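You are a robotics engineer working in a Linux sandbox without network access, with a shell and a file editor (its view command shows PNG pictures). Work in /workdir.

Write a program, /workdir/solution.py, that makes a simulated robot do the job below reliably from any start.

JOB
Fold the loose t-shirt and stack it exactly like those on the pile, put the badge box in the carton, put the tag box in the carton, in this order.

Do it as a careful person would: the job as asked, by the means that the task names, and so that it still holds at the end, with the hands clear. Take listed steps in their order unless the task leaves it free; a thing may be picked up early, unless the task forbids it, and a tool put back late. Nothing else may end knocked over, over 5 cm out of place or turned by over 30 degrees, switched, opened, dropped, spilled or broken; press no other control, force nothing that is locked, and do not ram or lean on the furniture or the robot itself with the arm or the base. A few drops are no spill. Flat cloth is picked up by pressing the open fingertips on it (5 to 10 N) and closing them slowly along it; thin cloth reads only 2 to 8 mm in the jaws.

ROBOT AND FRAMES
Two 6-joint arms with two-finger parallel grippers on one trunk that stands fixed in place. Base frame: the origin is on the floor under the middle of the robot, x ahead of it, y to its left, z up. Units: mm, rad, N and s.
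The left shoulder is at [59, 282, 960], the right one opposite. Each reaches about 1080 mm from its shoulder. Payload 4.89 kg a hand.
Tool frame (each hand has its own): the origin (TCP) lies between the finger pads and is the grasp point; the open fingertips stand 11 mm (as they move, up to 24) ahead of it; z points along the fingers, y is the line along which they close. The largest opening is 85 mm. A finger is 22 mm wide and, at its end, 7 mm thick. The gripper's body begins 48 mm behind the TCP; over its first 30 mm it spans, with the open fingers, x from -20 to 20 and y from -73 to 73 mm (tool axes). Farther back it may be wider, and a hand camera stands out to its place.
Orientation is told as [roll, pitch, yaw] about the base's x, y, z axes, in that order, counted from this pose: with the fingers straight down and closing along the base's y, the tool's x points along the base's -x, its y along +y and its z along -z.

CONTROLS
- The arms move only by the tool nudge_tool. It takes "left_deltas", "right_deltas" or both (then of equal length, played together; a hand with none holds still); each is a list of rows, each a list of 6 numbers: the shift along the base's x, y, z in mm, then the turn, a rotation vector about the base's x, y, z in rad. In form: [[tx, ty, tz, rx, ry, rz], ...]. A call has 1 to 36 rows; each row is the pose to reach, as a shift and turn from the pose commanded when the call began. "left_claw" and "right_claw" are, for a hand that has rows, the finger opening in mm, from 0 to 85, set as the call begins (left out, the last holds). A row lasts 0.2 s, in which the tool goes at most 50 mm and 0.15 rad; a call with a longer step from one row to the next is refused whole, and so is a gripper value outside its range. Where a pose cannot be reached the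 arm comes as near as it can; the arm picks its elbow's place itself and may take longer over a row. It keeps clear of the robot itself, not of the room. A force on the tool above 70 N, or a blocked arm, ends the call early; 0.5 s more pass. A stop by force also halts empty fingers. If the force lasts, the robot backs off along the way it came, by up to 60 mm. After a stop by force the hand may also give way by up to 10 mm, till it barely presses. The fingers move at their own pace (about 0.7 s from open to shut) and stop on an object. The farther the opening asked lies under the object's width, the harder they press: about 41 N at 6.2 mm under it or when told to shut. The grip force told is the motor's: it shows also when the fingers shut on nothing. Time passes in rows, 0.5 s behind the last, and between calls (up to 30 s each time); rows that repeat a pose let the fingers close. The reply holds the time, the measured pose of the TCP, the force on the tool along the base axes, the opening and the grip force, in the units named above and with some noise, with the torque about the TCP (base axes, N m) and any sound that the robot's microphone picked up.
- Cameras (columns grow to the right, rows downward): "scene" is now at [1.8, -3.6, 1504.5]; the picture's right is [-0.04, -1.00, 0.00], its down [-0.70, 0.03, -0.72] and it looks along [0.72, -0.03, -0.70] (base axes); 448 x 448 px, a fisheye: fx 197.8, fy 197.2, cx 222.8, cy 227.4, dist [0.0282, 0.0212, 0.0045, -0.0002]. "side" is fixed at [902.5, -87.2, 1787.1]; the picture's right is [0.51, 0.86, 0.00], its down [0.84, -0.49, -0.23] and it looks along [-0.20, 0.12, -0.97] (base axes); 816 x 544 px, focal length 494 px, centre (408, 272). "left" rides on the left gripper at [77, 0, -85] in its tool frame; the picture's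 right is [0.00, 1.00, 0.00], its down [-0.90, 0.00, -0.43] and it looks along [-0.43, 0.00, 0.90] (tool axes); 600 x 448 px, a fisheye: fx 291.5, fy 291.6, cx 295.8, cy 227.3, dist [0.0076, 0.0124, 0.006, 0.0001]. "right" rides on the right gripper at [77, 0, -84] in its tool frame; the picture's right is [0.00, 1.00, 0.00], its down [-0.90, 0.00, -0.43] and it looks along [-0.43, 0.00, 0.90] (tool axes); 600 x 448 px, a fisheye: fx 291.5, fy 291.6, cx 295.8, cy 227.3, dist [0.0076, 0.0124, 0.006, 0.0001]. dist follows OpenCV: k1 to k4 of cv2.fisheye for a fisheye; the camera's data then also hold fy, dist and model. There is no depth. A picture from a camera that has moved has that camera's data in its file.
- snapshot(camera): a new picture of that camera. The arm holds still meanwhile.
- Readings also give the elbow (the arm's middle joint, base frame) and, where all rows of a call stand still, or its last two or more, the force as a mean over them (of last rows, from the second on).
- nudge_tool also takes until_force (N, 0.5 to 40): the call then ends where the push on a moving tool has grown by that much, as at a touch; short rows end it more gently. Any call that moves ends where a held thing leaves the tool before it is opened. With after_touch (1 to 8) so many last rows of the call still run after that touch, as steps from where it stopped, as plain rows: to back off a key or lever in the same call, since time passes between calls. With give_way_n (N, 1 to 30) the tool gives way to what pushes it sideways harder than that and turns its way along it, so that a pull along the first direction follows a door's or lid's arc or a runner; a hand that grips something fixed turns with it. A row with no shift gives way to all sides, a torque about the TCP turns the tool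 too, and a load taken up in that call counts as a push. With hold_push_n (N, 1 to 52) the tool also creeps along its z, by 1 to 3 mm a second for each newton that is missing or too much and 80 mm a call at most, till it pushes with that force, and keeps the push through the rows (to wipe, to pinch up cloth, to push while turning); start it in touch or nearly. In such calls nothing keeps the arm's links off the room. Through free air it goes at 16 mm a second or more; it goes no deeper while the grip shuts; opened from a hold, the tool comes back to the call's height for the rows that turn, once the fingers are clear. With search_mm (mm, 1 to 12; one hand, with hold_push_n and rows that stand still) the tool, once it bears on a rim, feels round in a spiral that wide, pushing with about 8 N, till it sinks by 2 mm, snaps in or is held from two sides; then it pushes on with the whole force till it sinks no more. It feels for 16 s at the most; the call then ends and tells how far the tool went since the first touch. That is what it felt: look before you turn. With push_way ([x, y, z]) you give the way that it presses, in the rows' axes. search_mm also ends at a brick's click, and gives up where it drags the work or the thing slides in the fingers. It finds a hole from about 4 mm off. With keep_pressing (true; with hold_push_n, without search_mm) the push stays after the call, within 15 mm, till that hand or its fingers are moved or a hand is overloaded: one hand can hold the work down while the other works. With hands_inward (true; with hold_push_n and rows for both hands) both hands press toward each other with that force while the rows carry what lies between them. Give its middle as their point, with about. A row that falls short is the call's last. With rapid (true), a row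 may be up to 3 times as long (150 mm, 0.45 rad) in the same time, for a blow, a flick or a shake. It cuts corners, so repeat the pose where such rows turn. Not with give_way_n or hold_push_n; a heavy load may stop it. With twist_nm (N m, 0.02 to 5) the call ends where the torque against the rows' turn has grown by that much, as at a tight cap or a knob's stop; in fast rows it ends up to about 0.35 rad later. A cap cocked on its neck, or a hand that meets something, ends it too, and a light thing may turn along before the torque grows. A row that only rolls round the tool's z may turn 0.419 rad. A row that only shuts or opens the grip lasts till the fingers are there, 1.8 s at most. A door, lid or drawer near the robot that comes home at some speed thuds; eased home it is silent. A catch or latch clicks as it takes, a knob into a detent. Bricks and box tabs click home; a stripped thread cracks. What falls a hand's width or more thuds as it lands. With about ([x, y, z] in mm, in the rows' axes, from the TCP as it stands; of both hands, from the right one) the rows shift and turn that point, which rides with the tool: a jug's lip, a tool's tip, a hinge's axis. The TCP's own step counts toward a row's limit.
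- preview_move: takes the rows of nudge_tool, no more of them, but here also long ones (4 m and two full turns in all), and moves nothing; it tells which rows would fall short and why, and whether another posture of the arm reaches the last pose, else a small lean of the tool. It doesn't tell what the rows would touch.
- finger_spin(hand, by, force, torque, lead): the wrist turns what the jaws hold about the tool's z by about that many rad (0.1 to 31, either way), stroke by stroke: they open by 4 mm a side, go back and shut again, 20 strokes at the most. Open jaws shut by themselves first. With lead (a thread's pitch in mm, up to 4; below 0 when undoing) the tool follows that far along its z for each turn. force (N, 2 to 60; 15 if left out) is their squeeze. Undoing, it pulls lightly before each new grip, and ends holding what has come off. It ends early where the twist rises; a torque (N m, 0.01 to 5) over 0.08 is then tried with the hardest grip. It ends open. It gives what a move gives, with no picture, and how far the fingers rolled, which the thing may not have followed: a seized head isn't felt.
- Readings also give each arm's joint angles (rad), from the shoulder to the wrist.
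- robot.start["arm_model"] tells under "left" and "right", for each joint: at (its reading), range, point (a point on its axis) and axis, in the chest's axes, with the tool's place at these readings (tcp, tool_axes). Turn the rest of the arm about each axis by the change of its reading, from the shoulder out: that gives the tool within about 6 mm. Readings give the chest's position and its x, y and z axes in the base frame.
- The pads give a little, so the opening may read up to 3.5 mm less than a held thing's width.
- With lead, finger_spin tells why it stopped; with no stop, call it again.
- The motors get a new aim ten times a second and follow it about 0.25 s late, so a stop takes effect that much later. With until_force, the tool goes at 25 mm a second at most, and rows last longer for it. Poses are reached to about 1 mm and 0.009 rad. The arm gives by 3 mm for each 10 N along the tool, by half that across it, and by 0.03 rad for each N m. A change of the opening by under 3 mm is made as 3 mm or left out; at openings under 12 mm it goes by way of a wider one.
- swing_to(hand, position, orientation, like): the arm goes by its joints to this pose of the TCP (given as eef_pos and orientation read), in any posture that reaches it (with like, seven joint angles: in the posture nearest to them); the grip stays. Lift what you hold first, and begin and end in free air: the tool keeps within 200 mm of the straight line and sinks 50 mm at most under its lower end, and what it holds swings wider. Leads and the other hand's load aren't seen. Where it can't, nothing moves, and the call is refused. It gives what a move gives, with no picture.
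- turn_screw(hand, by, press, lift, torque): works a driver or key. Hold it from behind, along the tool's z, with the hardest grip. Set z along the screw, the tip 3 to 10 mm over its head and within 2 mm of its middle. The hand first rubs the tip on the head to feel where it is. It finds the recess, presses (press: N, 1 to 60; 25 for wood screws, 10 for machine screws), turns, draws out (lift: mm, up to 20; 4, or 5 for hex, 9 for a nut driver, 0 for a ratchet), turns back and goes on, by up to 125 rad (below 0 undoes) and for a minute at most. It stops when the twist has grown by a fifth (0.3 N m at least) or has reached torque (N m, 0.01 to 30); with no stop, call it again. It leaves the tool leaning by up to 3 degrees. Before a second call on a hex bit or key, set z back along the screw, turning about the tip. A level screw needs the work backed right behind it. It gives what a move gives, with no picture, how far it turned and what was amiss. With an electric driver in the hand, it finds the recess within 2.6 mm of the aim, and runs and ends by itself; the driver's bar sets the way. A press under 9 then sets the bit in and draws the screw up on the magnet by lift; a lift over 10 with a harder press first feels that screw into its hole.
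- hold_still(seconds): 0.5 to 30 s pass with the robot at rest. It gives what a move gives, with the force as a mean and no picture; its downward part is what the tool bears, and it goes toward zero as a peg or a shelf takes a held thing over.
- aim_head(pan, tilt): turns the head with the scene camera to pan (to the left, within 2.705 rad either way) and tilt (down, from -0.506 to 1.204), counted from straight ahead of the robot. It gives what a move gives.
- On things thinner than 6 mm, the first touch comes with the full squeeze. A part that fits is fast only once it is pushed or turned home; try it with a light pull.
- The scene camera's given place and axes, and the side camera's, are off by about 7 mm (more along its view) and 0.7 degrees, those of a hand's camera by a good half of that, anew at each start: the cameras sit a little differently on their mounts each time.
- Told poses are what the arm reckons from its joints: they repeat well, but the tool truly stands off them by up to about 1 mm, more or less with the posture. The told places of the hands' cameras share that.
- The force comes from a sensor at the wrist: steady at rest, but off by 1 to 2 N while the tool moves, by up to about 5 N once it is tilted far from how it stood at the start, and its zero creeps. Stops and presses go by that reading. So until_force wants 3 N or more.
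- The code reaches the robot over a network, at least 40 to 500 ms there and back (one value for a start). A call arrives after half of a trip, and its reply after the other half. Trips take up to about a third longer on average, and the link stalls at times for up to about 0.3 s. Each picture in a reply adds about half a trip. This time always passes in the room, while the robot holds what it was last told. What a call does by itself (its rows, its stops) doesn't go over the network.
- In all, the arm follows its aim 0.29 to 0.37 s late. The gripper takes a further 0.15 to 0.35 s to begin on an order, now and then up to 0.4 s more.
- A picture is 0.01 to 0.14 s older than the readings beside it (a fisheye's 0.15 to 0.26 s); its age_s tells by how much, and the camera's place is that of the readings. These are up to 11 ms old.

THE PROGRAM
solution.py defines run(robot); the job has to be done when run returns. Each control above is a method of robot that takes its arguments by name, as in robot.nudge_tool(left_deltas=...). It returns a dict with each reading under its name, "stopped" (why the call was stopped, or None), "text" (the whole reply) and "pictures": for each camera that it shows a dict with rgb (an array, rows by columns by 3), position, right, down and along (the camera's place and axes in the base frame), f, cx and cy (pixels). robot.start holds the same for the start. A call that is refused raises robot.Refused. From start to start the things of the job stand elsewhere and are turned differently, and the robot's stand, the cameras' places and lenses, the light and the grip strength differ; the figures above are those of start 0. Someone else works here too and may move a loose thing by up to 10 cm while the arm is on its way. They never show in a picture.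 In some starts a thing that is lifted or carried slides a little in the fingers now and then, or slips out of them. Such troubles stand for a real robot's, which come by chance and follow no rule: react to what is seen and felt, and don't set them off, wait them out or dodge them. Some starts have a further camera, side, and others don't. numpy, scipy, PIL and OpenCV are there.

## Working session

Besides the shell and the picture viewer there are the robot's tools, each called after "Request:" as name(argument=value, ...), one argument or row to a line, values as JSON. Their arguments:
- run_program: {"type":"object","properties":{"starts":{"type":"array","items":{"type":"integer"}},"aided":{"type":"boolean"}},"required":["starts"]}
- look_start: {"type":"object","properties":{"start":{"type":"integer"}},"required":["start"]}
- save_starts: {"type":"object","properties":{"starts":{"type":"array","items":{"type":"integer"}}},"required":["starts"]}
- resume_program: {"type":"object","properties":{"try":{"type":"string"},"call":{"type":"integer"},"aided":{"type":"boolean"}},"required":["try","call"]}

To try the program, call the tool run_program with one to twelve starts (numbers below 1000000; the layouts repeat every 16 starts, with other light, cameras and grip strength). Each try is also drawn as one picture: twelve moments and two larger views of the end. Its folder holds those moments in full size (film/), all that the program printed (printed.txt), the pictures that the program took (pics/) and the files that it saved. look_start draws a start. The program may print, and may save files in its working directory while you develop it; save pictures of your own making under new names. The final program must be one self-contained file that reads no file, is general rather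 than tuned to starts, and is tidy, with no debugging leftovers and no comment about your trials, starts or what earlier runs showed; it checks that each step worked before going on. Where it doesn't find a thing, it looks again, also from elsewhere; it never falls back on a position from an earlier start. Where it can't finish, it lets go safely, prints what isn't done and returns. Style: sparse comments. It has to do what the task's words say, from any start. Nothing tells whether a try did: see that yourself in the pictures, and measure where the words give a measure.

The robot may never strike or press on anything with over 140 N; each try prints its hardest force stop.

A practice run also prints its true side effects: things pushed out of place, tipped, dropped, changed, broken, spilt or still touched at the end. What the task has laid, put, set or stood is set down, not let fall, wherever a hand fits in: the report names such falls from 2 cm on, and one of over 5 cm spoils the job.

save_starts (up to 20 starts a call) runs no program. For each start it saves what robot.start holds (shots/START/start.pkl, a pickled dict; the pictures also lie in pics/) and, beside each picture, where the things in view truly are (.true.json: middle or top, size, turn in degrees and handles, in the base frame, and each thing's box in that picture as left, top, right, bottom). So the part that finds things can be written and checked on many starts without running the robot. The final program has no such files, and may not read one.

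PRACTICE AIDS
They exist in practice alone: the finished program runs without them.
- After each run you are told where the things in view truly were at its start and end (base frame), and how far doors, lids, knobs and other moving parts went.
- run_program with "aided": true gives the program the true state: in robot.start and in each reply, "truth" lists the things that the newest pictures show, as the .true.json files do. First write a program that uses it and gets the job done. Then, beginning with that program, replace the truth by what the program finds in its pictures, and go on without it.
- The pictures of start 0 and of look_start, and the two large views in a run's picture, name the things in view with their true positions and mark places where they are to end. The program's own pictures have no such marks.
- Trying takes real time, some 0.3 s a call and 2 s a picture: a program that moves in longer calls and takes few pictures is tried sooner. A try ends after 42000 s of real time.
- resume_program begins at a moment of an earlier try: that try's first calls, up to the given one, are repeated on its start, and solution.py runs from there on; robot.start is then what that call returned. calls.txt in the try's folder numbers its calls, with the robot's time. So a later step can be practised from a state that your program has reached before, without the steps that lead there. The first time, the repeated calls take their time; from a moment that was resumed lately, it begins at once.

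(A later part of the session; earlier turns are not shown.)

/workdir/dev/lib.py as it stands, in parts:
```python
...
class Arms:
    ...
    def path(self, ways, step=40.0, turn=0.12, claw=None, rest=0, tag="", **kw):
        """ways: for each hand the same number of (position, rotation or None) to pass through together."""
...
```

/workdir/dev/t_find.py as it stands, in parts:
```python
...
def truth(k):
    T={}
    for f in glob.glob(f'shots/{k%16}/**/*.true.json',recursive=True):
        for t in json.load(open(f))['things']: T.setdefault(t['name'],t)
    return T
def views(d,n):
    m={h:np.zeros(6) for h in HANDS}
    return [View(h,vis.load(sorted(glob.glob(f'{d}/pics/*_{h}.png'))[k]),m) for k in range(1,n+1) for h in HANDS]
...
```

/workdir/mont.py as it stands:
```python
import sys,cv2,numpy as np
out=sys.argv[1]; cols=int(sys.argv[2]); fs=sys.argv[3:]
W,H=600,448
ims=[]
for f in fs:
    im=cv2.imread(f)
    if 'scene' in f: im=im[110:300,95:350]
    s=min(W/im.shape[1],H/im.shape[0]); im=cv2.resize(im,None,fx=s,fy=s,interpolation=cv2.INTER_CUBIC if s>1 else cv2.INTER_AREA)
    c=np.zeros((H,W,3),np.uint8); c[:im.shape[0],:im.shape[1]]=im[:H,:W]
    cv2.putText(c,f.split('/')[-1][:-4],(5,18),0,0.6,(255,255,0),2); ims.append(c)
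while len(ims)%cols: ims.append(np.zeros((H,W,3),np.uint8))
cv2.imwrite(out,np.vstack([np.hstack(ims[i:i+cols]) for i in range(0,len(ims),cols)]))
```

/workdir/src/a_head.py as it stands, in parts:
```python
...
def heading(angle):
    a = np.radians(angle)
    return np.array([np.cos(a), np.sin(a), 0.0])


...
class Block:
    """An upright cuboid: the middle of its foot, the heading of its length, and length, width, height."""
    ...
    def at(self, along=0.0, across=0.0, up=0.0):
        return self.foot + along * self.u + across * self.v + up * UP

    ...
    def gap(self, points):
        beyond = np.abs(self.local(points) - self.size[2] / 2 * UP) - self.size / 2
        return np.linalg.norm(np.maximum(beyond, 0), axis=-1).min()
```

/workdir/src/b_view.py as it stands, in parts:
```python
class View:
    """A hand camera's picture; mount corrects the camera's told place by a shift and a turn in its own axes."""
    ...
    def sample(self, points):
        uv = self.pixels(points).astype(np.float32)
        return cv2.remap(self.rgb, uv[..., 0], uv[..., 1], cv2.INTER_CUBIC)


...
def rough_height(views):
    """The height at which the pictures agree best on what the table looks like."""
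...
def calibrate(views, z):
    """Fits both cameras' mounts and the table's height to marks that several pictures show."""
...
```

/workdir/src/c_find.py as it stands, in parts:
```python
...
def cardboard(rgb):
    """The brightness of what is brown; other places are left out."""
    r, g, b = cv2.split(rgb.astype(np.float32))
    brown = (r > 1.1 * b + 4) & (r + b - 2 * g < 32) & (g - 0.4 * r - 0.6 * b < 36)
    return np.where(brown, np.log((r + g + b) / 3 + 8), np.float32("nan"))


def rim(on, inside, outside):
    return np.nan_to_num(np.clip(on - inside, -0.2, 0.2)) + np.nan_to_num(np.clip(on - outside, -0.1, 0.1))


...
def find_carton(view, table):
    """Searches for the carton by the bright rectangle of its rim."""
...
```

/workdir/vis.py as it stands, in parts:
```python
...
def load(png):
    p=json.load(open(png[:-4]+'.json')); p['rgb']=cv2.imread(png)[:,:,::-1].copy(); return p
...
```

```bash
cd /workdir && cat src/e_job.py
```

```text
class Bench:
    """The hands, their cameras and what is known of the table."""

    LOOKOUTS = ({"left": ([700, 230, 1130], rot(0, 15)), "right": ([700, -60, 1130], rot(0, 15))},
                {"left": ([830, 500, 1060], rot(0, 5)), "right": ([830, -270, 1050], rot(0, 5))},
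                {"left": ([800, 300, 1060], rot(-90)), "right": ([800, -100, 1060], rot(90))})
    PARKS = {"left": ([620, 480, 1050], rot()), "right": ([620, -380, 1050], rot())}

    def __init__(self, robot):
        self.robot, self.arms = robot, Arms(robot)
        self.mounts = {hand: np.zeros(6) for hand in HANDS}
        self.table, self.things = None, {}

    def look(self, hand):
        return View(hand, self.robot.snapshot(camera=hand)["pictures"][hand], self.mounts)

    def look_down(self, hand, point, height, yaw):
        """Looks at a point from about straight above."""
        position = np.array([*point[:2], self.table + height]) + 35 * heading(yaw)
        turn = rot(yaw, self.arms.least_tilt(hand, position, yaw, 0), 0)
        self.arms.move({hand: [(position, turn)]}, rest=2)
        return self.look(hand)

    def clear(self):
        self.arms.rise(900 if self.table is None else self.table + 170)

    def park(self, *hands):
        self.arms.rise(self.table + 170, hands)
        self.arms.move({hand: [self.PARKS[hand]] for hand in hands}, claws=dict.fromkeys(hands, 85))

    def survey(self):
        self.clear()
        for poses in self.LOOKOUTS:
            self.arms.move({hand: [pose] for hand, pose in poses.items()}, rest=2)
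            yield from (self.look(hand) for hand in HANDS)

    def search(self, name, finder, views=()):
        """Tries the given views, then looks over the whole table."""
        for view in chain(views, self.survey()):
            found = finder(view)
            if found is not None:
                return found
        raise Trouble(f"the {name} was not found")


def pinch(bench, grips, opening, thickness=1.5, aside=np.zeros(3)):
    """Presses open fingertips on the cloth and shuts them along it; gives the height of each touch."""
    arms = bench.arms
    for k, least in enumerate((thickness, thickness, 1.5, 1.5)):
        arms.move({h: [(p + min(k, 1) * aside + up * UP, r) for up in (85, 38)] for h, (p, r) in grips.items()}, claws=dict.fromkeys(grips, opening))
        touched = [arms.touch_down(hand, 40) for hand in grips]
        heights = {hand: arms.pose(hand)[0][2] for hand in grips}
        if all(touched):
            arms.set_claws(dict.fromkeys(grips, 0), rows=2, hold_push_n=PINCH_FORCE)
            if all(least < arms.opening(hand) < 15 for hand in grips):
                return heights
            arms.set_claws(dict.fromkeys(grips, opening), hold_push_n=PINCH_FORCE)
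    raise Trouble("the fingers did not get hold of the cloth")


def fold_sides(bench, views):
    """Lifts the shirt by one fold line and lays it down in a Z, so that both sides end up beneath its front."""
    arms = bench.arms
    sights = [s for s in (find_shirt(view, bench.table) for view in views[:2]) if s]
    sights = sights or [bench.search("loose t-shirt", lambda view: find_shirt(view, bench.table), views[2:])]
    bodies, spans, shoulders = zip(*sights)
    angle = bodies[0].angle + np.mean([wrap(b.angle - bodies[0].angle) for b in bodies])
    body = Block(np.mean([b.foot for b in bodies], 0), angle, np.mean([b.size for b in bodies], 0))
    along = np.array([np.mean(shoulders) - 25, 25 - body.size[0] / 2])
    line, crease = np.array([LEFT_FOLD, RIGHT_FOLD]) * body.size[1]
    hang, turn, end = line[0] + np.mean(spans) + np.array([20, 5]), line + crease + 25, line + FOLD_PULL
    flap = body.size[1] / 2 - crease
    low = arms.least_tilt("left", body.at(along[0], line[0], 85), angle, angle, 24)

    def ways(*stations, back=4):
        """Stations give, for both hands or each, the offset from the shirt's middle and the height, then the left's lean."""
        return {hand: [(body.at(along[k] - back, (across * np.ones(2))[k], (up * np.ones(2))[k]), rot(angle, (low + lean, 8)[k], angle))
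                       for across, up, lean in stations] for k, hand in enumerate(HANDS)}

    heights = pinch(bench, {hand: way[0] for hand, way in ways((line, 0, 0), back=0).items()}, 40)
    bench.table = body.foot[2] = heights["right"] - FINGERTIP - 2
    arms.move(ways((line, 100, 4), (line, hang, 18), (1.1 * flap - crease, turn + flap, 18), (10 - crease, turn + 5, 18), (-crease, turn, 18)), step=28)
    arms.move(ways(((end - crease) / 2 + 6, turn / 2 + 18 + FOLD_BOW, 10), (end, 36, 2)), step=20)
    arms.move(ways((end, 36, 2), (end, 36, 2), (end + 23, 48, 2), (end + 33, 100, 2)), step=15, claws=dict.fromkeys(HANDS, 20))
    return body


def measure_pile(bench, middle):
    """Looks twice from above, for the height and the outline, and again if the pile was not in the middle."""
    for _ in range(3):
        views = [bench.look_down("left", middle + [back, 0, 0], 290, -90) for back in (-130, 0)]
        pile = find_folded(views[1], middle, bench.table, top_height(views, middle, bench.table))
        if pile is None or np.linalg.norm((pile.foot - middle)[:2]) < 35:
            return pile
        middle = pile.foot
    return None


def stack(bench, body, views):
    """Pinches up the middle of the strip, so that it hangs in half, and lays it on the pile with the collar on top."""
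    arms = bench.arms
    arms.move({"left": [(body.at(-30, 12, 255), rot(body.angle - 90))], "right": [Bench.PARKS["right"]]}, claws=dict.fromkeys(HANDS, 85), rest=2)
    strip = (square_up(bench.look("left"), body.at(0, 12, 6), body.angle, 300, (0.1, 0.8)) or [None])[0]
    if strip is None or not 0.4 < strip.size[1] / body.size[1] < 0.62 or abs(strip.size[0] - body.size[0]) > 60:
        raise Trouble("the sides did not fold under")
    for earlier in (views, ()):
        pile = measure_pile(bench, bench.search("pile", lambda view: spot_cloth(view, bench.table + 25, strip), earlier))
        if pile is not None:
            break
    if pile is None or abs(pile.angle) > 60:
        raise Trouble("the pile's outline is unclear or turned out of reach")
    strip.foot[2] = bench.table
    grip = strip.at(-HALF_FOLD_BIAS, PINCH_ASIDE), rot(strip.angle - 90)
    hang, top = strip.size[0] / 2 + HALF_FOLD_BIAS + 14, pile.size[2] + 10
    yaw = pile.angle - 90
    starts = [pile.at(pile.size[0] / 2 + beyond, PINCH_ASIDE + 2, top + hang) for beyond in np.linspace(BEYOND, 12, 8)]
    first = next((p for p in starts if arms.reaches("left", p, rot(yaw, 44, pile.angle))), starts[-1])
    last = pile.at(RIDGE - pile.size[0] / 2, PINCH_ASIDE, top + END_UP)
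    tilt = arms.least_tilt("left", first, yaw, pile.angle)
    arms.move({"left": [(grip[0] + 200 * UP, grip[1])]})
    pinch(bench, {"left": grip}, MIDDLE_OPENING, 5.0, 8 * strip.v)
    arms.move({"left": [(grip[0] + (top + hang + 5) * UP, None)]}, step=30, rest=1)
    arms.move({"left": [(first, rot(yaw, tilt, pile.angle))]}, step=35, rest=2)
    if arms.opening("left") < 1.5:
        raise Trouble("the shirt slipped from the fingers")
    first = first - 22 * UP - 6 * pile.u
    way = [(first + f * (last - first), rot(yaw, tilt + (END_TILT - tilt) * f ** 2, pile.angle)) for f in np.linspace(0, 1, 17)]
    arms.move({"left": way}, step=40)
    arms.move({"left": [(last + back * pile.u + up * UP, None) for back, up in ((0, 0), (0, 0), (-30, 15), (-50, 70), (-50, 150))]},
              step=20, claws={"left": 25})
    return pile


def check_stack(bench, pile):
    """Gives what is amiss with the new top of the pile, if anything."""
    bench.arms.set_claws({"left": 85})
    new = measure_pile(bench, pile.foot)
    if new is None or new.size[2] < pile.size[2] + 10:
        raise Trouble("the shirt does not lie on the pile")
    bench.things["pile"] = Block(new.foot, new.angle, new.size + 10)
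    edges = np.abs(pile.local(new.foot)[:2]) + np.abs(new.size - pile.size)[:2] / 2
    if edges.max() > 25 or abs(wrap(new.angle - pile.angle)) > 12:
        return "the folded shirt is not square with the pile"
    return None


def hand_hull(position, turn, opening):
    """Points on the fingers, the gripper's body and the camera."""
    half = opening / 2
    profile = np.linspace([half + 7, 20], [half + 12, -8], 4).tolist() + np.linspace([half + 22, -22], [73, -50], 3).tolist() + [[73, -78]]
    points = [(x, side * y, z) for y, z in profile for x in (-13, 0, 13) for side in (-1, 1)]
    return position + turn.apply(points + list(product((55, 77, 99), (-22, 0, 22), (-65,))))


def walls(carton):
    length, width, height = carton.size
    return [Block(carton.at(s * (length - CARTON_WALL) / 2), carton.angle, [CARTON_WALL, width, height]) for s in (-1, 1)] + \
           [Block(carton.at(0, s * (width - CARTON_WALL) / 2), carton.angle, [length, CARTON_WALL, height]) for s in (-1, 1)]


def inside(box, carton):
    return np.all(np.abs(carton.local(box.corners())[:, :2]) < carton.size[:2] / 2 + 4)


class Grip:
    """A hold on a box from above, across its width, leant about the line along which the fingers close."""

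    def __init__(self, hand, box, quarter, tilt):
        self.hand, self.quarter, self.tilt = hand, quarter, tilt
        self.yaw = wrap(box.angle + 90 * quarter)
        self.size = box.size[[1, 0, 2]] if quarter % 2 else box.size
        self.offset = np.array([0.0, 0.0, max(FINGERTIP + 5, box.size[2] - 4)])

    def pose(self, foot, yaw, up=0.0):
        return Block(foot, yaw, self.size).at(*self.offset) + up * UP, rot(yaw, self.tilt, yaw)


class Packer:
    """Puts boxes in the carton; what only the left hand reaches is first brought to a free spot for the right."""

    def __init__(self, bench, relay):
        self.bench, self.arms, self.things, self.relay = bench, bench.arms, bench.things, relay
        self.carton = None

    def obstacles(self, name):
        return walls(self.carton) + [block for other, block in self.things.items() if other != name]

    def room(self, name, grip, foot, yaw, extra):
        """The clearance of hand and box at a place; None where the arm does not get there."""
        poses = [grip.pose(foot, yaw, up) for up in (0, HOVER)]
        if abs(yaw) > 130 or not all(self.arms.reaches(grip.hand, *pose) for pose in poses):
            return None
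        points = hand_hull(*poses[0], grip.size[1] + extra)
        return min(block.gap(points) for block in self.obstacles(name))

    def slot(self, name, grip):
        """The best place in the carton for this hold: merit, foot and yaw. The first box leaves the near end free."""
        carton, options = self.carton, []
        others = [box for other, box in self.things.items() if other in BOXES and other != name and inside(box, carton)]
        others = others or [Block(carton.at(-50), carton.angle, [70, carton.size[1], 20])]
        for along, across, quarter in product(range(-54, 55, 6), (0, -15, 15), (0, -1, 1)):
            foot, yaw = carton.at(along, across, CARTON_WALL), carton.angle + 90 * quarter
            room = self.room(name, grip, foot, yaw, 16)
            if room is not None and np.all(np.abs([along, across]) < carton.size[:2] / 2 - 30):
                corners = Block(foot, yaw, grip.size).corners()
                points = (corners[:, None] + corners[None]).reshape(-1, 3) / 2
                room = min(room + 4, 22, *(block.gap(points) for block in walls(carton) + others))
                if room > 6:
                    options.append((room - 0.05 * abs(across) - 0.03 * abs(yaw), foot, yaw))
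        return max(options, key=lambda option: option[0], default=None)

    def spot(self, name, grip):
        """A place on the bare table from where the right hand can take the box."""
        for yaw, shift in product((0, -45, 45, -90, 90), (0, 70, -70)):
            foot = self.relay + [0, shift, 0]
            if (self.room(name, grip, foot, yaw, 24) or 0) > 20:
                return 20.0, foot, yaw
        return None

    def choose(self, name, box):
        """The hold with the most room round it, and where that hand takes the box."""
        plans = [("right", self.slot), ("left", self.spot), ("right", self.spot)]
        for hand, target in plans if box.foot[1] < 180 else plans[1:2]:
            options = []
            for quarter, tilt in product(range(4), (0, 12, 24, 34)):
                grip = Grip(hand, box, quarter, tilt)
                room = self.room(name, grip, box.foot, grip.yaw, 24)
                place = target(name, grip) if room is not None and room > 2 else None
                if place:
                    options.append((min(room, 20) + place[0] - 0.15 * tilt - 0.03 * abs(grip.yaw), grip))
            if options:
                return max(options, key=lambda option: option[0])[1], target
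        raise Trouble(f"the {name} or the carton is out of reach")

    def locate(self, name, views=()):
        self.things[name] = self.bench.search(name, lambda view: find_box(view, BOXES[name], self.bench.table), views)
        return self.things[name]

    def locate_carton(self):
        """Looks at the carton from above; gives that view."""
        bench = self.bench
        for _ in range(3):
            if self.carton is None:
                self.carton = bench.search("carton", lambda view: find_carton(view, bench.table))
                bench.park("left")
            bench.arms.rise(bench.table + 170, ["right"])
            view = bench.look_down("right", self.carton.foot, 220, 0)
            self.carton = find_carton(view, bench.table)
            if self.carton is not None:
                return view
        raise Trouble("the carton was not found")

    def take(self, name, grip):
        """Comes down on the box, looking again on the way, and grips it lightly; False if it is not there."""
        arms, hand, box = self.arms, grip.hand, self.things[name]
        opening = min(85, grip.size[1] + 24)
        position, turn = grip.pose(box.foot, grip.yaw, HOVER)
        arms.rise(position[2] - 20, [hand])
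        for up in (HOVER, box.size[2] + 8):
            if not arms.follow({hand: [grip.pose(box.foot, grip.yaw, up)]}, claws={hand: opening}, rest=2):
                return False
            seen = find_box(self.bench.look(hand), BOXES[name], self.bench.table)
            if seen is None:
                return False
            turned = wrap(seen.angle - box.angle, 180)
            moved = np.linalg.norm(seen.foot - box.foot) > 15 or abs(turned) > 15 or seen.size[2] != box.size[2]
            self.things[name] = box = seen
            if moved:
                return False
            grip.yaw += turned
        arms.move({hand: [grip.pose(box.foot, grip.yaw, up)]})
        if arms.touch_down(hand, up):
            return False
        for under in (4, 7):
            arms.set_claws({hand: grip.size[1] - under}, rows=2)
            if arms.squeezes(hand):
                return abs(arms.opening(hand) - grip.size[1]) < 7
        return False

    def bring(self, name, grip, target):
        """Carries the box low over what is in the way and sets it down; False if it was lost on the way."""
        arms, table, hand = self.arms, self.bench.table, grip.hand
        start = self.things[name].foot
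        for attempt in range(6):
            place = target(name, grip) if attempt < 4 else None
            if place is None:
                target, place = self.spot, self.spot(name, grip)
            if place is None:
                break
            _, foot, yaw = place
            track, start = np.linspace(start, foot, 30) + 10 * UP, foot
            up = table + 20 - foot[2] + max((b.size[2] for b in self.obstacles(name) if b.gap(track) < 70), default=0)
            position, turn = grip.pose(foot, yaw, up)
            lift = arms.shifted(hand, max(0, position[2] - arms.aim[hand][0][2]) * UP)
            arrived = arms.follow({hand: [lift, (position, turn)]}, step=30, rest=2)
            if not arms.squeezes(hand):
                return False
            if not arrived or target == self.slot and not self.lined_up(name, grip, Block(foot + up * UP, yaw, grip.size)):
                continue
            arms.touch_down(hand, up + 8, 3.5)
            if not arms.squeezes(hand) or arms.pose(hand)[0][2] < position[2] - up + 16:
                return arms.squeezes(hand)
            arms.rise(position[2], [hand])
        raise Trouble(f"no way was found to set the {name} down")

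    def lined_up(self, name, grip, held):
        """Looks whether the carton, and the box in the fingers, are still where they were taken to be."""
        bench, before = self.bench, self.carton
        view = bench.look(grip.hand)
        box = find_box(view, BOXES[name], held.foot[2])
        slid = 0.0 if box is None else held.local(box.foot)[0]
        carton = find_carton(view, bench.table)
        if carton is not None and np.linalg.norm(carton.foot - before.foot) < 10 and abs(slid) < 8:
            return True
        if abs(slid) >= 8:
            grip.offset[0] -= slid
        for shift in ([0, 0, 80], [-40, 130, 80], [-40, -90, 110]):
            self.arms.follow({grip.hand: [grip.pose(held.foot + shift, held.angle)]}, step=30, rest=2)
            view = bench.look(grip.hand)
            self.carton = find_carton(view, bench.table)
            if self.carton is not None:
                self.note_boxes(view, name)
                return np.linalg.norm(self.carton.foot - before.foot) < 10 and abs(slid) < 8 and self.arms.follow(
                    {grip.hand: [grip.pose(held.foot, held.angle)]}, step=30)
        raise Trouble("the carton was lost from sight")

    def note_boxes(self, view, but):
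        for name in set(BOXES) - {but}:
            box = find_box(view, BOXES[name], self.bench.table)
            if box is not None:
                self.things[name] = box

    def let_go(self, grip):
        hand = grip.hand
        self.arms.set_claws({hand: min(85, max(self.arms.opening(hand), grip.size[1]) + 16)}, rows=2)
        self.arms.rise(self.bench.table + HOVER + 30, [hand])

    def pack(self, name):
        views = [self.locate_carton()]
        self.note_boxes(views[0], name)
        for _ in range(12):
            box = self.locate(name, views)
            if inside(box, self.carton):
                if inside(self.locate(name, [self.locate_carton()]), self.carton):
                    return
                box = self.things[name]
            grip, target = self.choose(name, box)
            self.bench.park(HANDS[grip.hand == "left"])
            if self.take(name, grip):
                self.bring(name, grip, target)
            self.let_go(grip)
            self.arms.set_claws({grip.hand: 85})
            views = [self.bench.look(grip.hand)]
        raise Trouble(f"the {name} could not be put in the carton")


def let_go_safely(bench):
    """Sets down whatever is still held, opens the fingers and lifts the hands clear."""
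    arms = bench.arms
    for hand in HANDS:
        if arms.squeezes(hand) and arms.opening(hand) > 1.5 and bench.table is not None:
            arms.touch_down(hand, max(5, arms.pose(hand)[0][2] - bench.table - FINGERTIP))
        arms.set_claws({hand: min(85, arms.opening(hand) + 20)}, rows=2)
    bench.clear()


def run(robot):
    bench = Bench(robot)
    steps = ["fold and stack the t-shirt"] + [f"put the {name} in the carton" for name in BOXES]
    try:
        views = list(bench.survey())
        bench.table = calibrate(views, calibrate(views, rough_height(views[:4])))
        body = fold_sides(bench, views)
        flaw = check_stack(bench, stack(bench, body, views))
        if flaw:
            print(flaw)
        steps.pop(0)
        packer = Packer(bench, body.at(-110, -50))
        for name in BOXES:
            packer.pack(name)
            steps.pop(0)
        bench.park(*HANDS)
    except (Trouble, robot.Refused) as trouble:
        print(f"stopped: {trouble}; not done: {', '.join(steps) or 'parking the hands'}")
        let_go_safely(bench)
```

```bash
cd /workdir && cat build.sh && ls dev runs && cat dev/log.py 2>/dev/null; cat dev/boxes_only.py 2>/dev/null; python mont.py /tmp/m.png 4 $(for n in 074 077 079 082 084 086 089 091; do echo runs/010_start41/pics/${n}_right.png; done)
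```

```text
#!/bin/bash
# build.sh [dev patches...]
cd /workdir; cat src/*.py > solution.py
for p in "$@"; do cat dev/$p.py >> solution.py; done
python -m py_compile solution.py
dev:
boxes_only.py
dry.py
dry2.py
e1.py
e2.py
e3.py
e4.py
e5.py
e6.py
e7.py
lib.py
log.py
reach.py
shirt_only.py
t_cal.py
t_cal2.py
t_find.py
t_show.py
v011.py
v012.py
v013.py
v014.py
v015.py
var.py
watch.py
which.py

runs:
002_start0
003_start0
004_start0
005_start0
006_start1
006_start10
006_start12
006_start13
006_start14
006_start2
006_start3
006_start5
006_start6
006_start7
006_start8
006_start9
007_start0
007_start11
007_start13
007_start4
007_start5
007_start6
008_start1
008_start12
008_start14
008_start2
008_start7
008_start8
009_start16
009_start17
009_start18
009_start20
009_start21
009_start29
010_start32
010_start35
010_start36
010_start41
010_start42
010_start47
011_start0
011_start11
011_start15
011_start4
011_start5
011_start6
012_start1
012_start12
012_start14
012_start2
012_start3
012_start8
013_start0
013_start10
013_start13
013_start4
013_start7
013_start9
014_start1
014_start11
014_start15
014_start3
014_start5
014_start6
015_start1
015_start11
015_start15
015_start3
015_start5
015_start6


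# ---- dev only
import time, sys
T0 = time.time()
def note(*a):
    with open("log.txt", "a") as f:
        print(*a, file=f)
Block.__repr__ = lambda b: f"B({np.round(b.foot, 1).tolist()},{b.angle:.1f},{np.round(b.size, 1).tolist()})"
Grip.__repr__ = lambda g: f"G({g.hand},q{g.quarter},t{g.tilt},yaw{g.yaw:.0f},w{g.size[1]})"
_play = Arms.play
def play(self, rows, claws=None, **o):
    ok = _play(self, rows, claws, **o); r = self.last
    f = sys._getframe(1)
    while f.f_code.co_name in ("follow", "move", "<genexpr>"): f = f.f_back
    note(f"[{r['time_s']:6.1f} {time.time() - T0:5.0f}] {f.f_code.co_name[:10]:10s}", *(f"{h[0]}:{np.round(self.pose(h)[0], 1).tolist()} F{r[h + '_contact_force']} o{r[h + '_opening']} g{r[h + '_gripper_force']}" for h in rows), "" if ok else "!", (r["stopped"] or "")[:110])
    return ok
Arms.play = play
def traced(name, fn):
    def g(*a, **k):
        out = fn(*a, **k)
        o = out[0] if name in ("square_up", "choose") and out else out
        note("   >", name, o)
        return out
    return g
for n in ("calibrate", "find_shirt", "find_folded", "find_box", "find_carton", "spot_cloth", "square_up", "check_stack"):
    globals()[n] = traced(n, globals()[n])
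for n in ("choose", "take", "bring"):
    setattr(Packer, n, traced(n, getattr(Packer, n)))


def run(robot):
    bench = Bench(robot)
    try:
        views = list(bench.survey())
        bench.table = calibrate(views, rough_height(views[:2]))
        bench.table = 745.0
        m = bench.search("pile", lambda v: spot_cloth(v, 770, Block([830, 98, 745], 0, [450, 400, 5])), views[2:3])
        bench.things["pile"] = Block([*m[:2], 745], 0, [240, 200, 90])
        packer = Packer(bench, np.array([700, -170, 745.0]))
        packer.pack("badge box")
        packer.relay = np.array([690, -150, 745.0])
        packer.pack("tag box")
        bench.park(*HANDS)
    except (Trouble, robot.Refused) as trouble:
        print("stopped", trouble)
        let_go_safely(bench)
```

View /tmp/m.png

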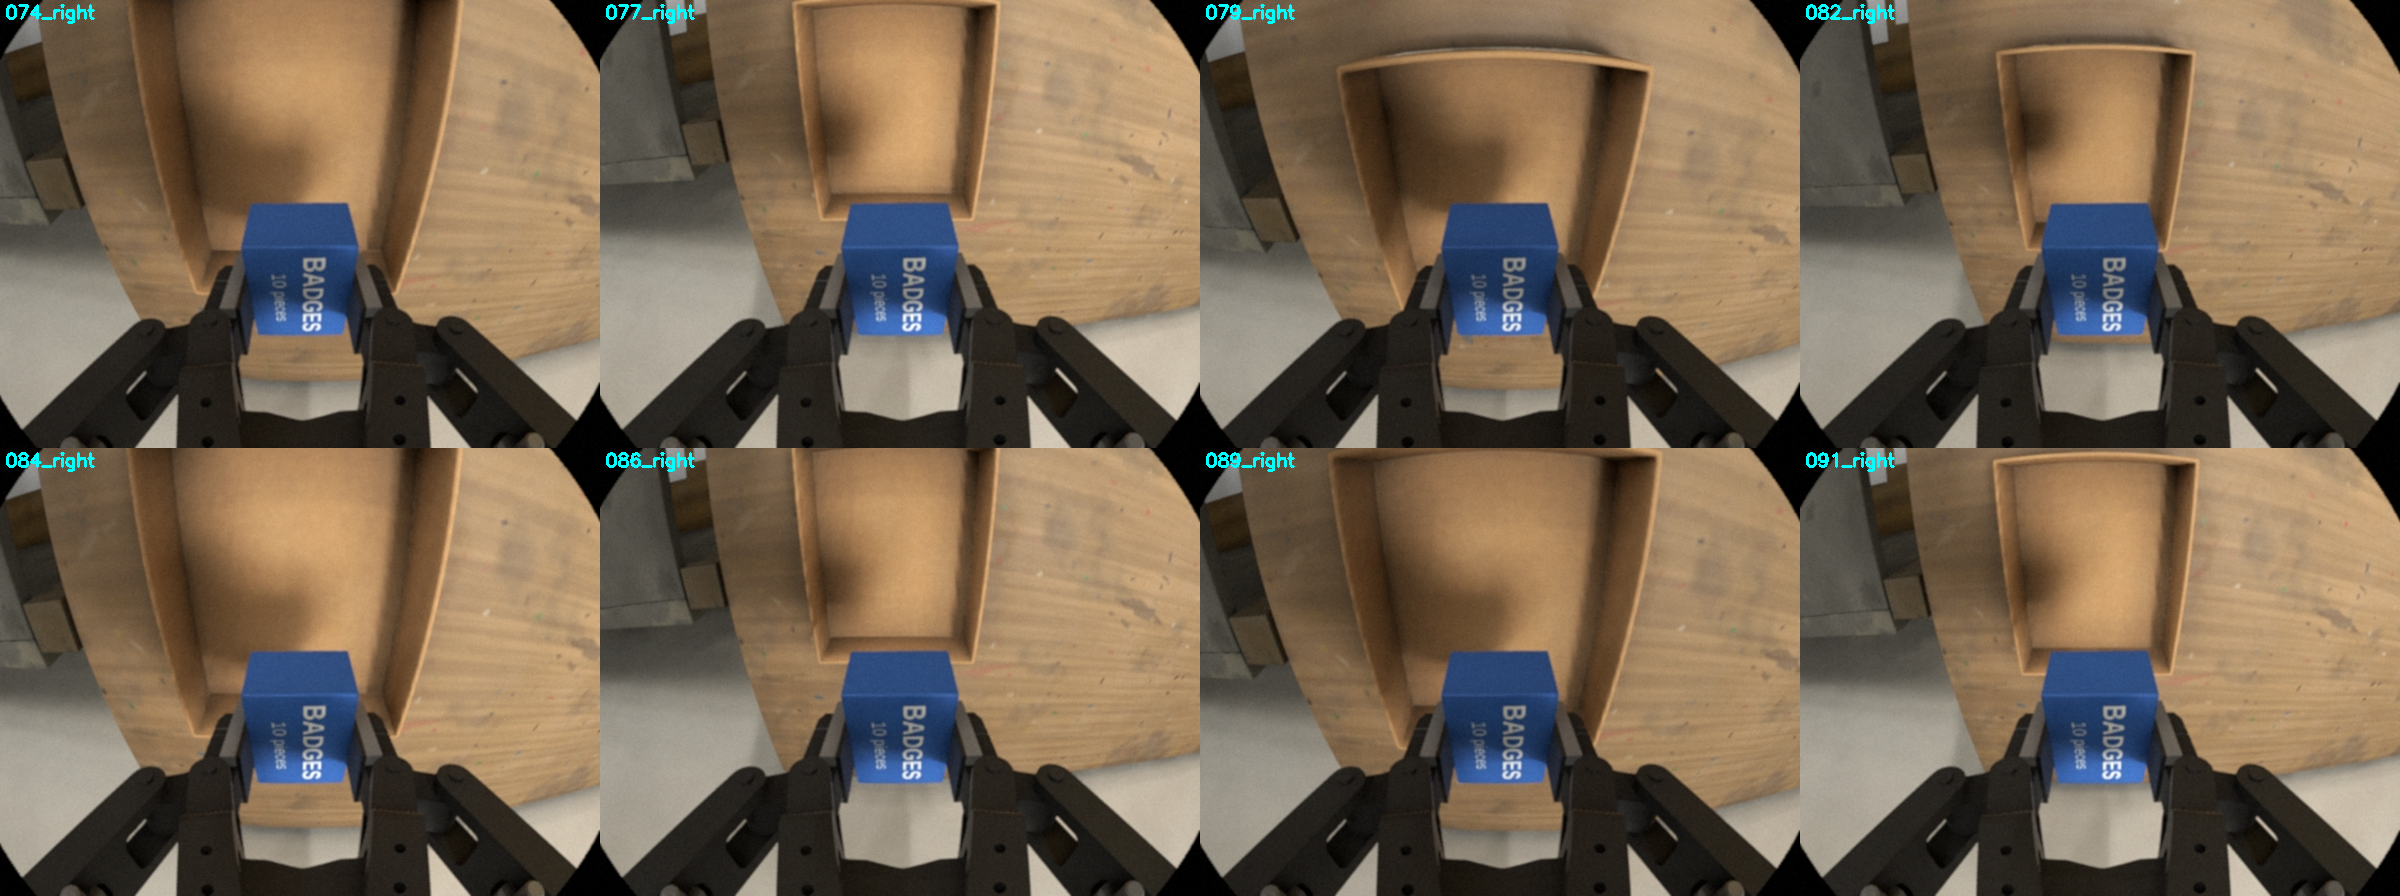

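```bash
cd /workdir && ls runs/010_start41/pics | tr '\n' ' '; echo; ls runs/015_start1/pics | tr '\n' ' '; echo; sed -n 1,400p runs/010_start41/log.txt | awk 'NR>75' | cut -c1-150 | head -90; cat dev/t_find.py | head -60; cat runs/010_start41/pics/074_right.json
```

```text
000_left.json 000_left.png 000_right.json 000_right.png 000_scene.json 000_scene.png 000_side.json 000_side.png 002_left.json 002_left.png 003_right.json 003_right.png 006_left.json 006_left.png 007_right.json 007_right.png 009_left.json 009_left.png 010_right.json 010_right.png 023_left.json 023_left.png 026_left.json 026_left.png 028_left.json 028_left.png 036_right.json 036_right.png 044_left.json 044_left.png 047_left.json 047_left.png 049_right.json 049_right.png 050_left.json 050_left.png 055_left.json 055_left.png 059_right.json 059_right.png 062_left.json 062_left.png 066_right.json 066_right.png 068_right.json 068_right.png 074_right.json 074_right.png 077_right.json 077_right.png 079_right.json 079_right.png 082_right.json 082_right.png 084_right.json 084_right.png 086_right.json 086_right.png 089_right.json 089_right.png 091_right.json 091_right.png 099_right.json 099_right.png 102_right.json 102_right.png 104_right.json 104_right.png 110_right.json 110_right.png 113_right.json 113_right.png 115_right.json 115_right.png 117_right.json 117_right.png 120_right.json 120_right.png 122_right.json 122_right.png 129_right.json 129_right.png 132_right.json 132_right.png 134_right.json 134_right.png 137_left.json 137_left.png 140_left.json 140_left.png 142_left.json 142_left.png 152_left.json 152_left.png 157_right.json 157_right.png 159_right.json 159_right.png 165_right.json 165_right.png 167_right.json 167_right.png 174_right.json 174_right.png 177_right.json 177_right.png 
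000_left.json 000_left.png 000_right.json 000_right.png 000_scene.json 000_scene.png 000_side.json 000_side.png 002_left.json 002_left.png 003_right.json 003_right.png 006_left.json 006_left.png 007_right.json 007_right.png 009_left.json 009_left.png 010_right.json 010_right.png 022_scene.json 022_scene.png 024_left.json 024_left.png 027_left.json 027_left.png 029_left.json 029_left.png 037_right.json 037_right.png 045_left.json 045_left.png 048_left.json 048_left.png 050_right.json 050_right.png 051_left.json 051_left.png 
   > find_carton B([947.0, -296.1, 744.6],2.5,[170.0, 130.0, 45.0])
   > find_box None
[ 137.6  1524] bring      r:[982.7, -293.9, 839.2] F[-0.4, -0.3, 0.1] o37.6 g8.4  
   > find_box B([983.4, -292.3, 809.6],3.2,[52.0, 38.0, 26.0])
   > find_carton None
[ 140.7  1533] lined_up   r:[983.2, -294.0, 919.2] F[-0.3, -0.1, -0.4] o37.6 g8.5  
   > find_carton B([959.3, -295.1, 744.6],2.7,[170.0, 130.0, 45.0])
   > find_box None
[ 146.2  1548] bring      r:[717.4, 49.1, 839.2] F[-0.4, 0.1, -0.6] o37.6 g8.3  
[ 150.0  1557] touch_down r:[718.1, 49.5, 774.2] F[-0.3, -0.2, 0.9] o37.6 g8.5 ! stopped in row 15 (right hand): the force on the tool changed by as m
   > bring True
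[ 151.5  1560] set_claws  r:[718.0, 49.5, 774.2] F[-0.4, -0.6, 0.1] o54.0 g0.1  
[ 152.9  1563] rise       r:[717.5, 48.8, 864.5] F[0.1, 0.0, -0.1] o54.0 g0.0  
[ 154.5  1565] set_claws  r:[717.5, 48.9, 864.9] F[0.0, -0.2, -0.2] o84.7 g0.1  
   > find_box B([717.5, 51.2, 744.6],1.1,[52.0, 38.0, 26.0])
   > choose G(right,q0,t12,yaw1,w38.0)
[ 156.4  1571] park       l:[620.8, 480.2, 1050.3] F[0.5, 0.6, 0.6] o85.1 g0.0  
[ 157.8  1574] take       r:[716.9, 50.6, 864.1] F[0.1, -0.6, 0.4] o61.9 g0.0  
   > find_box B([717.6, 51.0, 744.6],1.1,[52.0, 38.0, 26.0])
[ 159.6  1578] take       r:[716.9, 50.9, 807.6] F[-0.3, -0.2, 0.7] o61.9 g0.1  
   > find_box B([718.1, 51.0, 744.6],0.8,[52.0, 38.0, 26.0])
[ 160.8  1582] take       r:[717.8, 50.6, 807.7] F[-0.3, 0.1, 0.3] o61.9 g0.0  
[ 163.0  1586] touch_down r:[718.1, 50.7, 773.5] F[-0.8, 0.3, 0.1] o61.9 g0.1  
[ 164.7  1590] set_claws  r:[718.1, 50.6, 773.5] F[-0.1, -0.6, 0.6] o37.6 g9.2  
   > take True
[ 169.6  1602] bring      r:[988.6, -294.2, 838.6] F[-0.3, 0.4, -0.7] o37.6 g9.6  
   > find_box B([989.8, -292.6, 809.6],3.1,[52.0, 38.0, 26.0])
   > find_carton None
[ 172.7  1615] lined_up   r:[988.8, -294.2, 918.8] F[-0.1, 0.4, -1.3] o37.6 g9.5  
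   > find_carton B([925.3, -296.8, 744.6],2.6,[170.0, 130.0, 45.0])
   > find_box None
[ 175.9  1626] bring      r:[961.0, -296.1, 838.5] F[0.0, 0.4, 0.2] o37.6 g9.1  
   > find_box B([962.0, -294.5, 809.6],3.2,[52.0, 38.0, 26.0])
   > find_carton None
[ 178.9  1638] lined_up   r:[961.0, -295.8, 919.0] F[-0.4, 0.1, -1.3] o37.6 g8.7  
   > find_carton B([957.6, -295.3, 744.6],2.7,[170.0, 130.0, 45.0])
   > find_box None
[ 182.1  1651] bring      r:[986.8, -294.3, 838.4] F[-0.7, -0.7, 0.1] o37.6 g9.8  
   > find_box B([987.9, -292.8, 809.6],3.1,[52.0, 38.0, 26.0])
   > find_carton None
[ 185.0  1662] lined_up   r:[987.0, -294.3, 918.6] F[-0.7, -0.1, 0.1] o37.6 g9.5  
   > find_carton B([959.6, -295.4, 744.6],2.4,[170.0, 130.0, 45.0])
   > find_box None
[ 187.6  1672] lined_up   r:[987.4, -294.5, 839.1] F[-0.3, 0.6, -0.1] o37.6 g9.0  
[ 191.1  1683] touch_down r:[987.4, -294.6, 777.3] F[-0.1, -0.3, 0.6] o37.6 g8.7 ! stopped in row 14 (right hand): the force on the tool changed by as
   > bring True
[ 192.7  1687] set_claws  r:[987.4, -294.6, 777.2] F[0.0, -0.1, 0.1] o54.0 g0.0  
[ 193.8  1691] rise       r:[986.8, -294.7, 864.5] F[-0.3, 0.4, -0.9] o54.0 g0.1  
[ 195.4  1695] set_claws  r:[987.0, -294.7, 865.0] F[-0.1, 0.3, -0.9] o84.7 g0.0  
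   > find_box B([989.4, -293.2, 744.6],3.0,[52.0, 38.0, 26.0])
[ 196.8  1700] rise       r:[987.2, -294.8, 914.3] F[-0.3, 0.5, -0.5] o84.7 g0.1  
[ 198.4  1703] look_down  r:[994.2, -294.7, 964.7] F[0.2, 0.3, -0.6] o84.7 g0.0  
   > find_carton B([960.8, -295.1, 744.6],2.4,[170.0, 130.0, 45.0])
   > find_box B([988.9, -293.5, 744.6],3.6,[52.0, 38.0, 26.0])
[ 201.2  1710] look_down  r:[995.3, -295.0, 964.6] F[-0.6, -0.1, -0.3] o84.7 g0.0  
   > find_carton B([960.5, -295.1, 744.6],2.6,[170.0, 130.0, 45.0])
   > find_box B([988.9, -293.3, 744.6],3.4,[52.0, 38.0, 26.0])
   > find_box None
[ 205.5  1723] survey     l:[700.9, 229.9, 1130.4] F[-0.1, 0.1, 0.7] o85.1 g0.0 r:[699.6, -59.4, 1129.7] F[0.0, -0.1, -0.5] o84.7 g0.1  
   > find_box B([755.9, 324.8, 744.6],91.7,[52.0, 38.0, 26.0])
   > choose G(left,q3,t0,yaw2,w52.0)
[ 208.1  1730] park       r:[619.7, -380.3, 1050.3] F[-0.1, -0.3, 0.2] o84.7 g0.1  
[ 210.6  1734] take       l:[756.3, 325.2, 863.5] F[-0.3, 0.4, 1.1] o76.4 g0.1  
   > find_box B([758.3, 324.6, 744.6],91.4,[52.0, 38.0, 26.0])
[ 212.5  1739] take       l:[758.8, 324.7, 807.7] F[0.0, 0.1, 0.5] o76.4 g0.1  
   > find_box B([759.4, 324.6, 744.6],91.2,[52.0, 38.0, 26.0])
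[ 213.7  1743] take       l:[759.9, 324.9, 807.8] F[-0.2, 0.2, 0.7] o76.4 g0.1  
[ 215.9  1747] touch_down l:[760.0, 324.7, 773.7] F[0.4, 0.5, 1.3] o76.4 g0.0  
[ 217.6  1752] set_claws  l:[760.0, 324.7, 773.8] F[0.0, 0.4, 1.8] o51.7 g8.1  
   > take True
[ 221.0  1763] bring      l:[718.6, 48.7, 793.8] F[0.4, 0.7, 0.2] o51.7 g8.0  
[ 223.1  1769] touch_down l:[718.6, 48.6, 773.3] F[0.2, -0.2, 1.4] o51.7 g7.7 ! stopped in row 6 (left hand): the force on the tool changed by as much
   > bring True
[ 224.8  1775] set_claws  l:[718.6, 48.6, 773.3] F[0.3, -0.2, 0.8] o68.0 g0.0  
[ 226.2  1778] rise       l:[718.7, 48.6, 865.0] F[0.2, 0.1, -0.1] o68.0 g0.1  
[ 227.8  1782] set_claws  l:[718.8, 48.6, 865.2] F[0.3, -0.1, 0.2] o84.7 g0.0  
   > find_box B([717.1, 48.3, 744.6],90.4,[52.0, 38.0, 26.0])
   > choose G(right,q3,t0,yaw0,w52.0)
[ 230.0  1788] rise       l:[719.0, 48.4, 915.2] F[0.1, 0.3, 0.5] o84.7 g0.0  
[ 233.0  1793] park       l:[619.8, 480.5, 1050.8] F[0.0, -0.1, 0.2] o84.7 g0.0  
[ 236.3  1800] take       r:[716.5, 48.6, 863.5] F[-0.3, 0.2, -0.4] o76.0 g0.1  
   > find_box B([712.7, 51.7, 744.6],90.3,[52.0, 38.0, 26.0])
[ 238.1  1804] take       r:[712.2, 51.6, 808.2] F[-0.4, -0.3, 0.6] o76.0 g0.1  
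   > find_box B([713.6, 51.3, 744.6],89.8,[52.0, 38.0, 26.0])
[ 239.4  1808] take       r:[713.3, 51.1, 808.3] F[-0.6, -0.1, 0.2] o76.0 g0.1  
[ 241.5  1812] touch_down r:[713.2, 51.3, 773.6] F[-0.3, 0.4, 0.2] o76.0 g0.1  
[ 243.3  1816] set_claws  r:[713.2, 51.3, 773.8] F[-0.1, 0.1, 0.6] o51.3 g9.4  
   > take True
[ 247.9  1833] bring      r:[918.4, -296.9, 838.7] F[-0.9, 0.1, -0.4] o51.3 g9.5  
   > find_box B([918.3, -294.8, 809.6],92.2,[52.0, 38.0, 26.0])
import sys,glob,json,time; sys.path.insert(0,'/workdir')
exec(''.join(open(f'src/{n}.py').read() for n in ('a_head','b_view','c_find')))
import vis
from res import PILES
def truth(k):
    T={}
    for f in glob.glob(f'shots/{k%16}/**/*.true.json',recursive=True):
        for t in json.load(open(f))['things']: T.setdefault(t['name'],t)
    return T
def views(d,n):
    m={h:np.zeros(6) for h in HANDS}
    return [View(h,vis.load(sorted(glob.glob(f'{d}/pics/*_{h}.png'))[k]),m) for k in range(1,n+1) for h in HANDS]
def show(b,xy,yaw,per): return None if b is None else np.round([*(b.foot[:2]-xy[:2]),wrap(b.angle-yaw,per),*b.size],1).tolist()
if __name__=='__main__':
  for d in sorted(glob.glob(sys.argv[1])):
    k=int(d.split('start')[1]); T=truth(k); V=views(d,2 if '006' in d else 3); t=time.time()
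    z=calibrate(V,rough_height(V[:2])); print(d,round(z,1))
    if 's' in sys.argv[2]:
      for v in V[:2]:
        f=find_shirt(v,z); print('  shirt',f and (show(f[0],np.array([836,98.5]),0,360),f[1:]))
    if 'p' in sys.argv[2]:
      m=np.array([*PILES[k][:2],0.])+10; top=top_height([V[0],V[2]],m,z)
      print('  pile',top.round(),show(find_folded(V[2],m,z,top),np.array(PILES[k][:2]),PILES[k][2]+90,360))
    if 'b' in sys.argv[2]:
      for n,c in BOXES.items():
        print('  ',n,*[(lambda b:b and (show(b,np.array(T[n]['centre']),T[n]['yaw'],180)[:3],b.size[2].item()))(find_box(v,c,z)) for v in V])
    if 'c' in sys.argv[2]:
      c=T['order carton']
      print('   carton',*[(lambda b:b and (show(b,np.array(c['top']),c['yaw']+90,180)[:3],rim_contrast(v,b).sum().round(2).item()))(find_carton(v,z)) for v in V])
    print('   t',round(time.time()-t,1))
{"position": [896.6, -298.5, 905.7], "right": [-0.0463, 0.9989, -0.005], "down": [0.7919, 0.0397, 0.6093], "along": [0.6088, 0.0242, -0.7929], "f": 291.5, "cx": 295.8, "cy": 227.3, "fy": 291.6, "dist": [0.0076, 0.0124, 0.006, 0.0001], "model": "fisheye", "age_s": 0.186}
```

```bash
cd /workdir && cat > dev/t_stay.py <<'EOF'
import sys,glob,json,re; sys.path.insert(0,'/workdir')
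exec(''.join(open(f'src/{n}.py').read() for n in ('a_head','b_view','c_find')))
import vis
from dev.t_find import truth, views
def sides(view, carton):
    t, half = np.linspace(-0.95, 0.95, 40)[:, None], carton.size[:2] / 2
    S = [(carton.u, half[0], carton.v * half[1]), (carton.v, half[1], carton.u * half[0])]
    best=[]
    for d in range(-5,6):
        lines = [[carton.at(up=carton.size[2]) + sign * (far + k + d) * out + t * span for k in (-1.5, -6.5, 4)] for out, far, span in S for sign in (1, -1)]
        grey = cardboard(view.sample(np.reshape(lines, (12, 40, 3)))).reshape(4, 3, 40)
        vis_=np.isfinite(grey[:,0]+grey[:,1])
        r=rim(grey[:, 0], grey[:, 1], grey[:, 2])*vis_
        best.append(r.sum(1)/np.maximum(vis_.sum(1),12))
    return np.max(best,0)
rng=np.random.default_rng(0)
for d in sorted(glob.glob('runs/009*')+glob.glob('runs/010*')):
    k=int(d.split('start')[1]); V=views(d,3); z=calibrate(V,calibrate(V,rough_height(V[:4])))
    T=truth(k)['order carton']
    cs=[find_carton(View('right',vis.load(f),V[0].mounts),745) for f in sorted(glob.glob(d+'/pics/*_right.png')) if 1030<json.load(open(f[:-3]+'json'))['position'][2]<1052 ][:3]
    cs=[c for c in cs if c is not None]
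    if not cs: print(d,'none'); continue
    c=cs[-1]; print(d,np.round(c.foot),round(c.angle), np.round(T['top']))
    for f in sorted(glob.glob(d+'/pics/*_right.png')):
        p=vis.load(f); tcp=np.array(p['position'])+114*(np.array(p['along'])*0.957+0.29*np.array(p['down']))
        if 830<tcp[2]<850 and c.gap(tcp)<60:
            v=View('right',p,V[0].mounts); s=sides(v,c); fp=[]
            for _ in range(60):
                m=Block(c.foot+rng.uniform(20,100)*heading(rng.uniform(0,360)),c.angle+rng.normal()*3,c.size); q=sides(v,m); fp.append(min(q[:2].max(),q[2:].max()))
            print('  ',f[-13:],np.round(s,2),'true',round(min(s[:2].max(),s[2:].max()),2),'moved',np.round(np.percentile(fp,(50,90,100)),2))
EOF
python dev/t_stay.py
```

```text
runs/009_start16 none
runs/009_start17 none
runs/009_start18 none
runs/009_start20 [ 893. -335.  745.] 30 [ 892. -336.  749.]
   034_right.png [0.27 0.26 0.3  0.1 ] true 0.27 moved [0.03 0.06 0.09]
   082_right.png [0.26 0.15 0.14 0.18] true 0.18 moved [0.03 0.06 0.12]
runs/009_start21 none
runs/009_start29 [ 875. -328.  745.] -14 [ 875. -328.  749.]
   031_right.png [0.29 0.29 0.1  0.29] true 0.29 moved [0.03 0.05 0.09]
   059_right.png [0.28 0.17 0.25 0.24] true 0.25 moved [0.02 0.07 0.13]
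   064_right.png [0.27 0.16 0.24 0.22] true 0.24 moved [0.02 0.04 0.11]
   071_right.png [0.28 0.17 0.25 0.23] true 0.25 moved [0.02 0.05 0.1 ]
runs/010_start32 none
runs/010_start35 [ 883. -335.  745.] -28 [ 882. -335.  749.]
   074_right.png [0.04 0.3  0.3  0.26] true 0.3 moved [0.03 0.05 0.09]
   118_right.png [0.25 0.3  0.23 0.19] true 0.23 moved [0.03 0.07 0.08]
runs/010_start36 [ 883. -337.  745.] 31 [ 892. -336.  749.]
   077_right.png [0.01 0.1  0.28 0.24] true 0.1 moved [0.03 0.05 0.09]
   124_right.png [0.24 0.17 0.24 0.24] true 0.24 moved [0.03 0.05 0.07]
runs/010_start41 none
runs/010_start42 none
runs/010_start47 [ 873. -342.  745.] 15 [ 871. -343.  749.]
   074_right.png [0.05 0.3  0.3  0.19] true 0.3 moved [0.03 0.05 0.07]
   118_right.png [0.25 0.21 0.29 0.13] true 0.25 moved [0.03 0.06 0.09]
```

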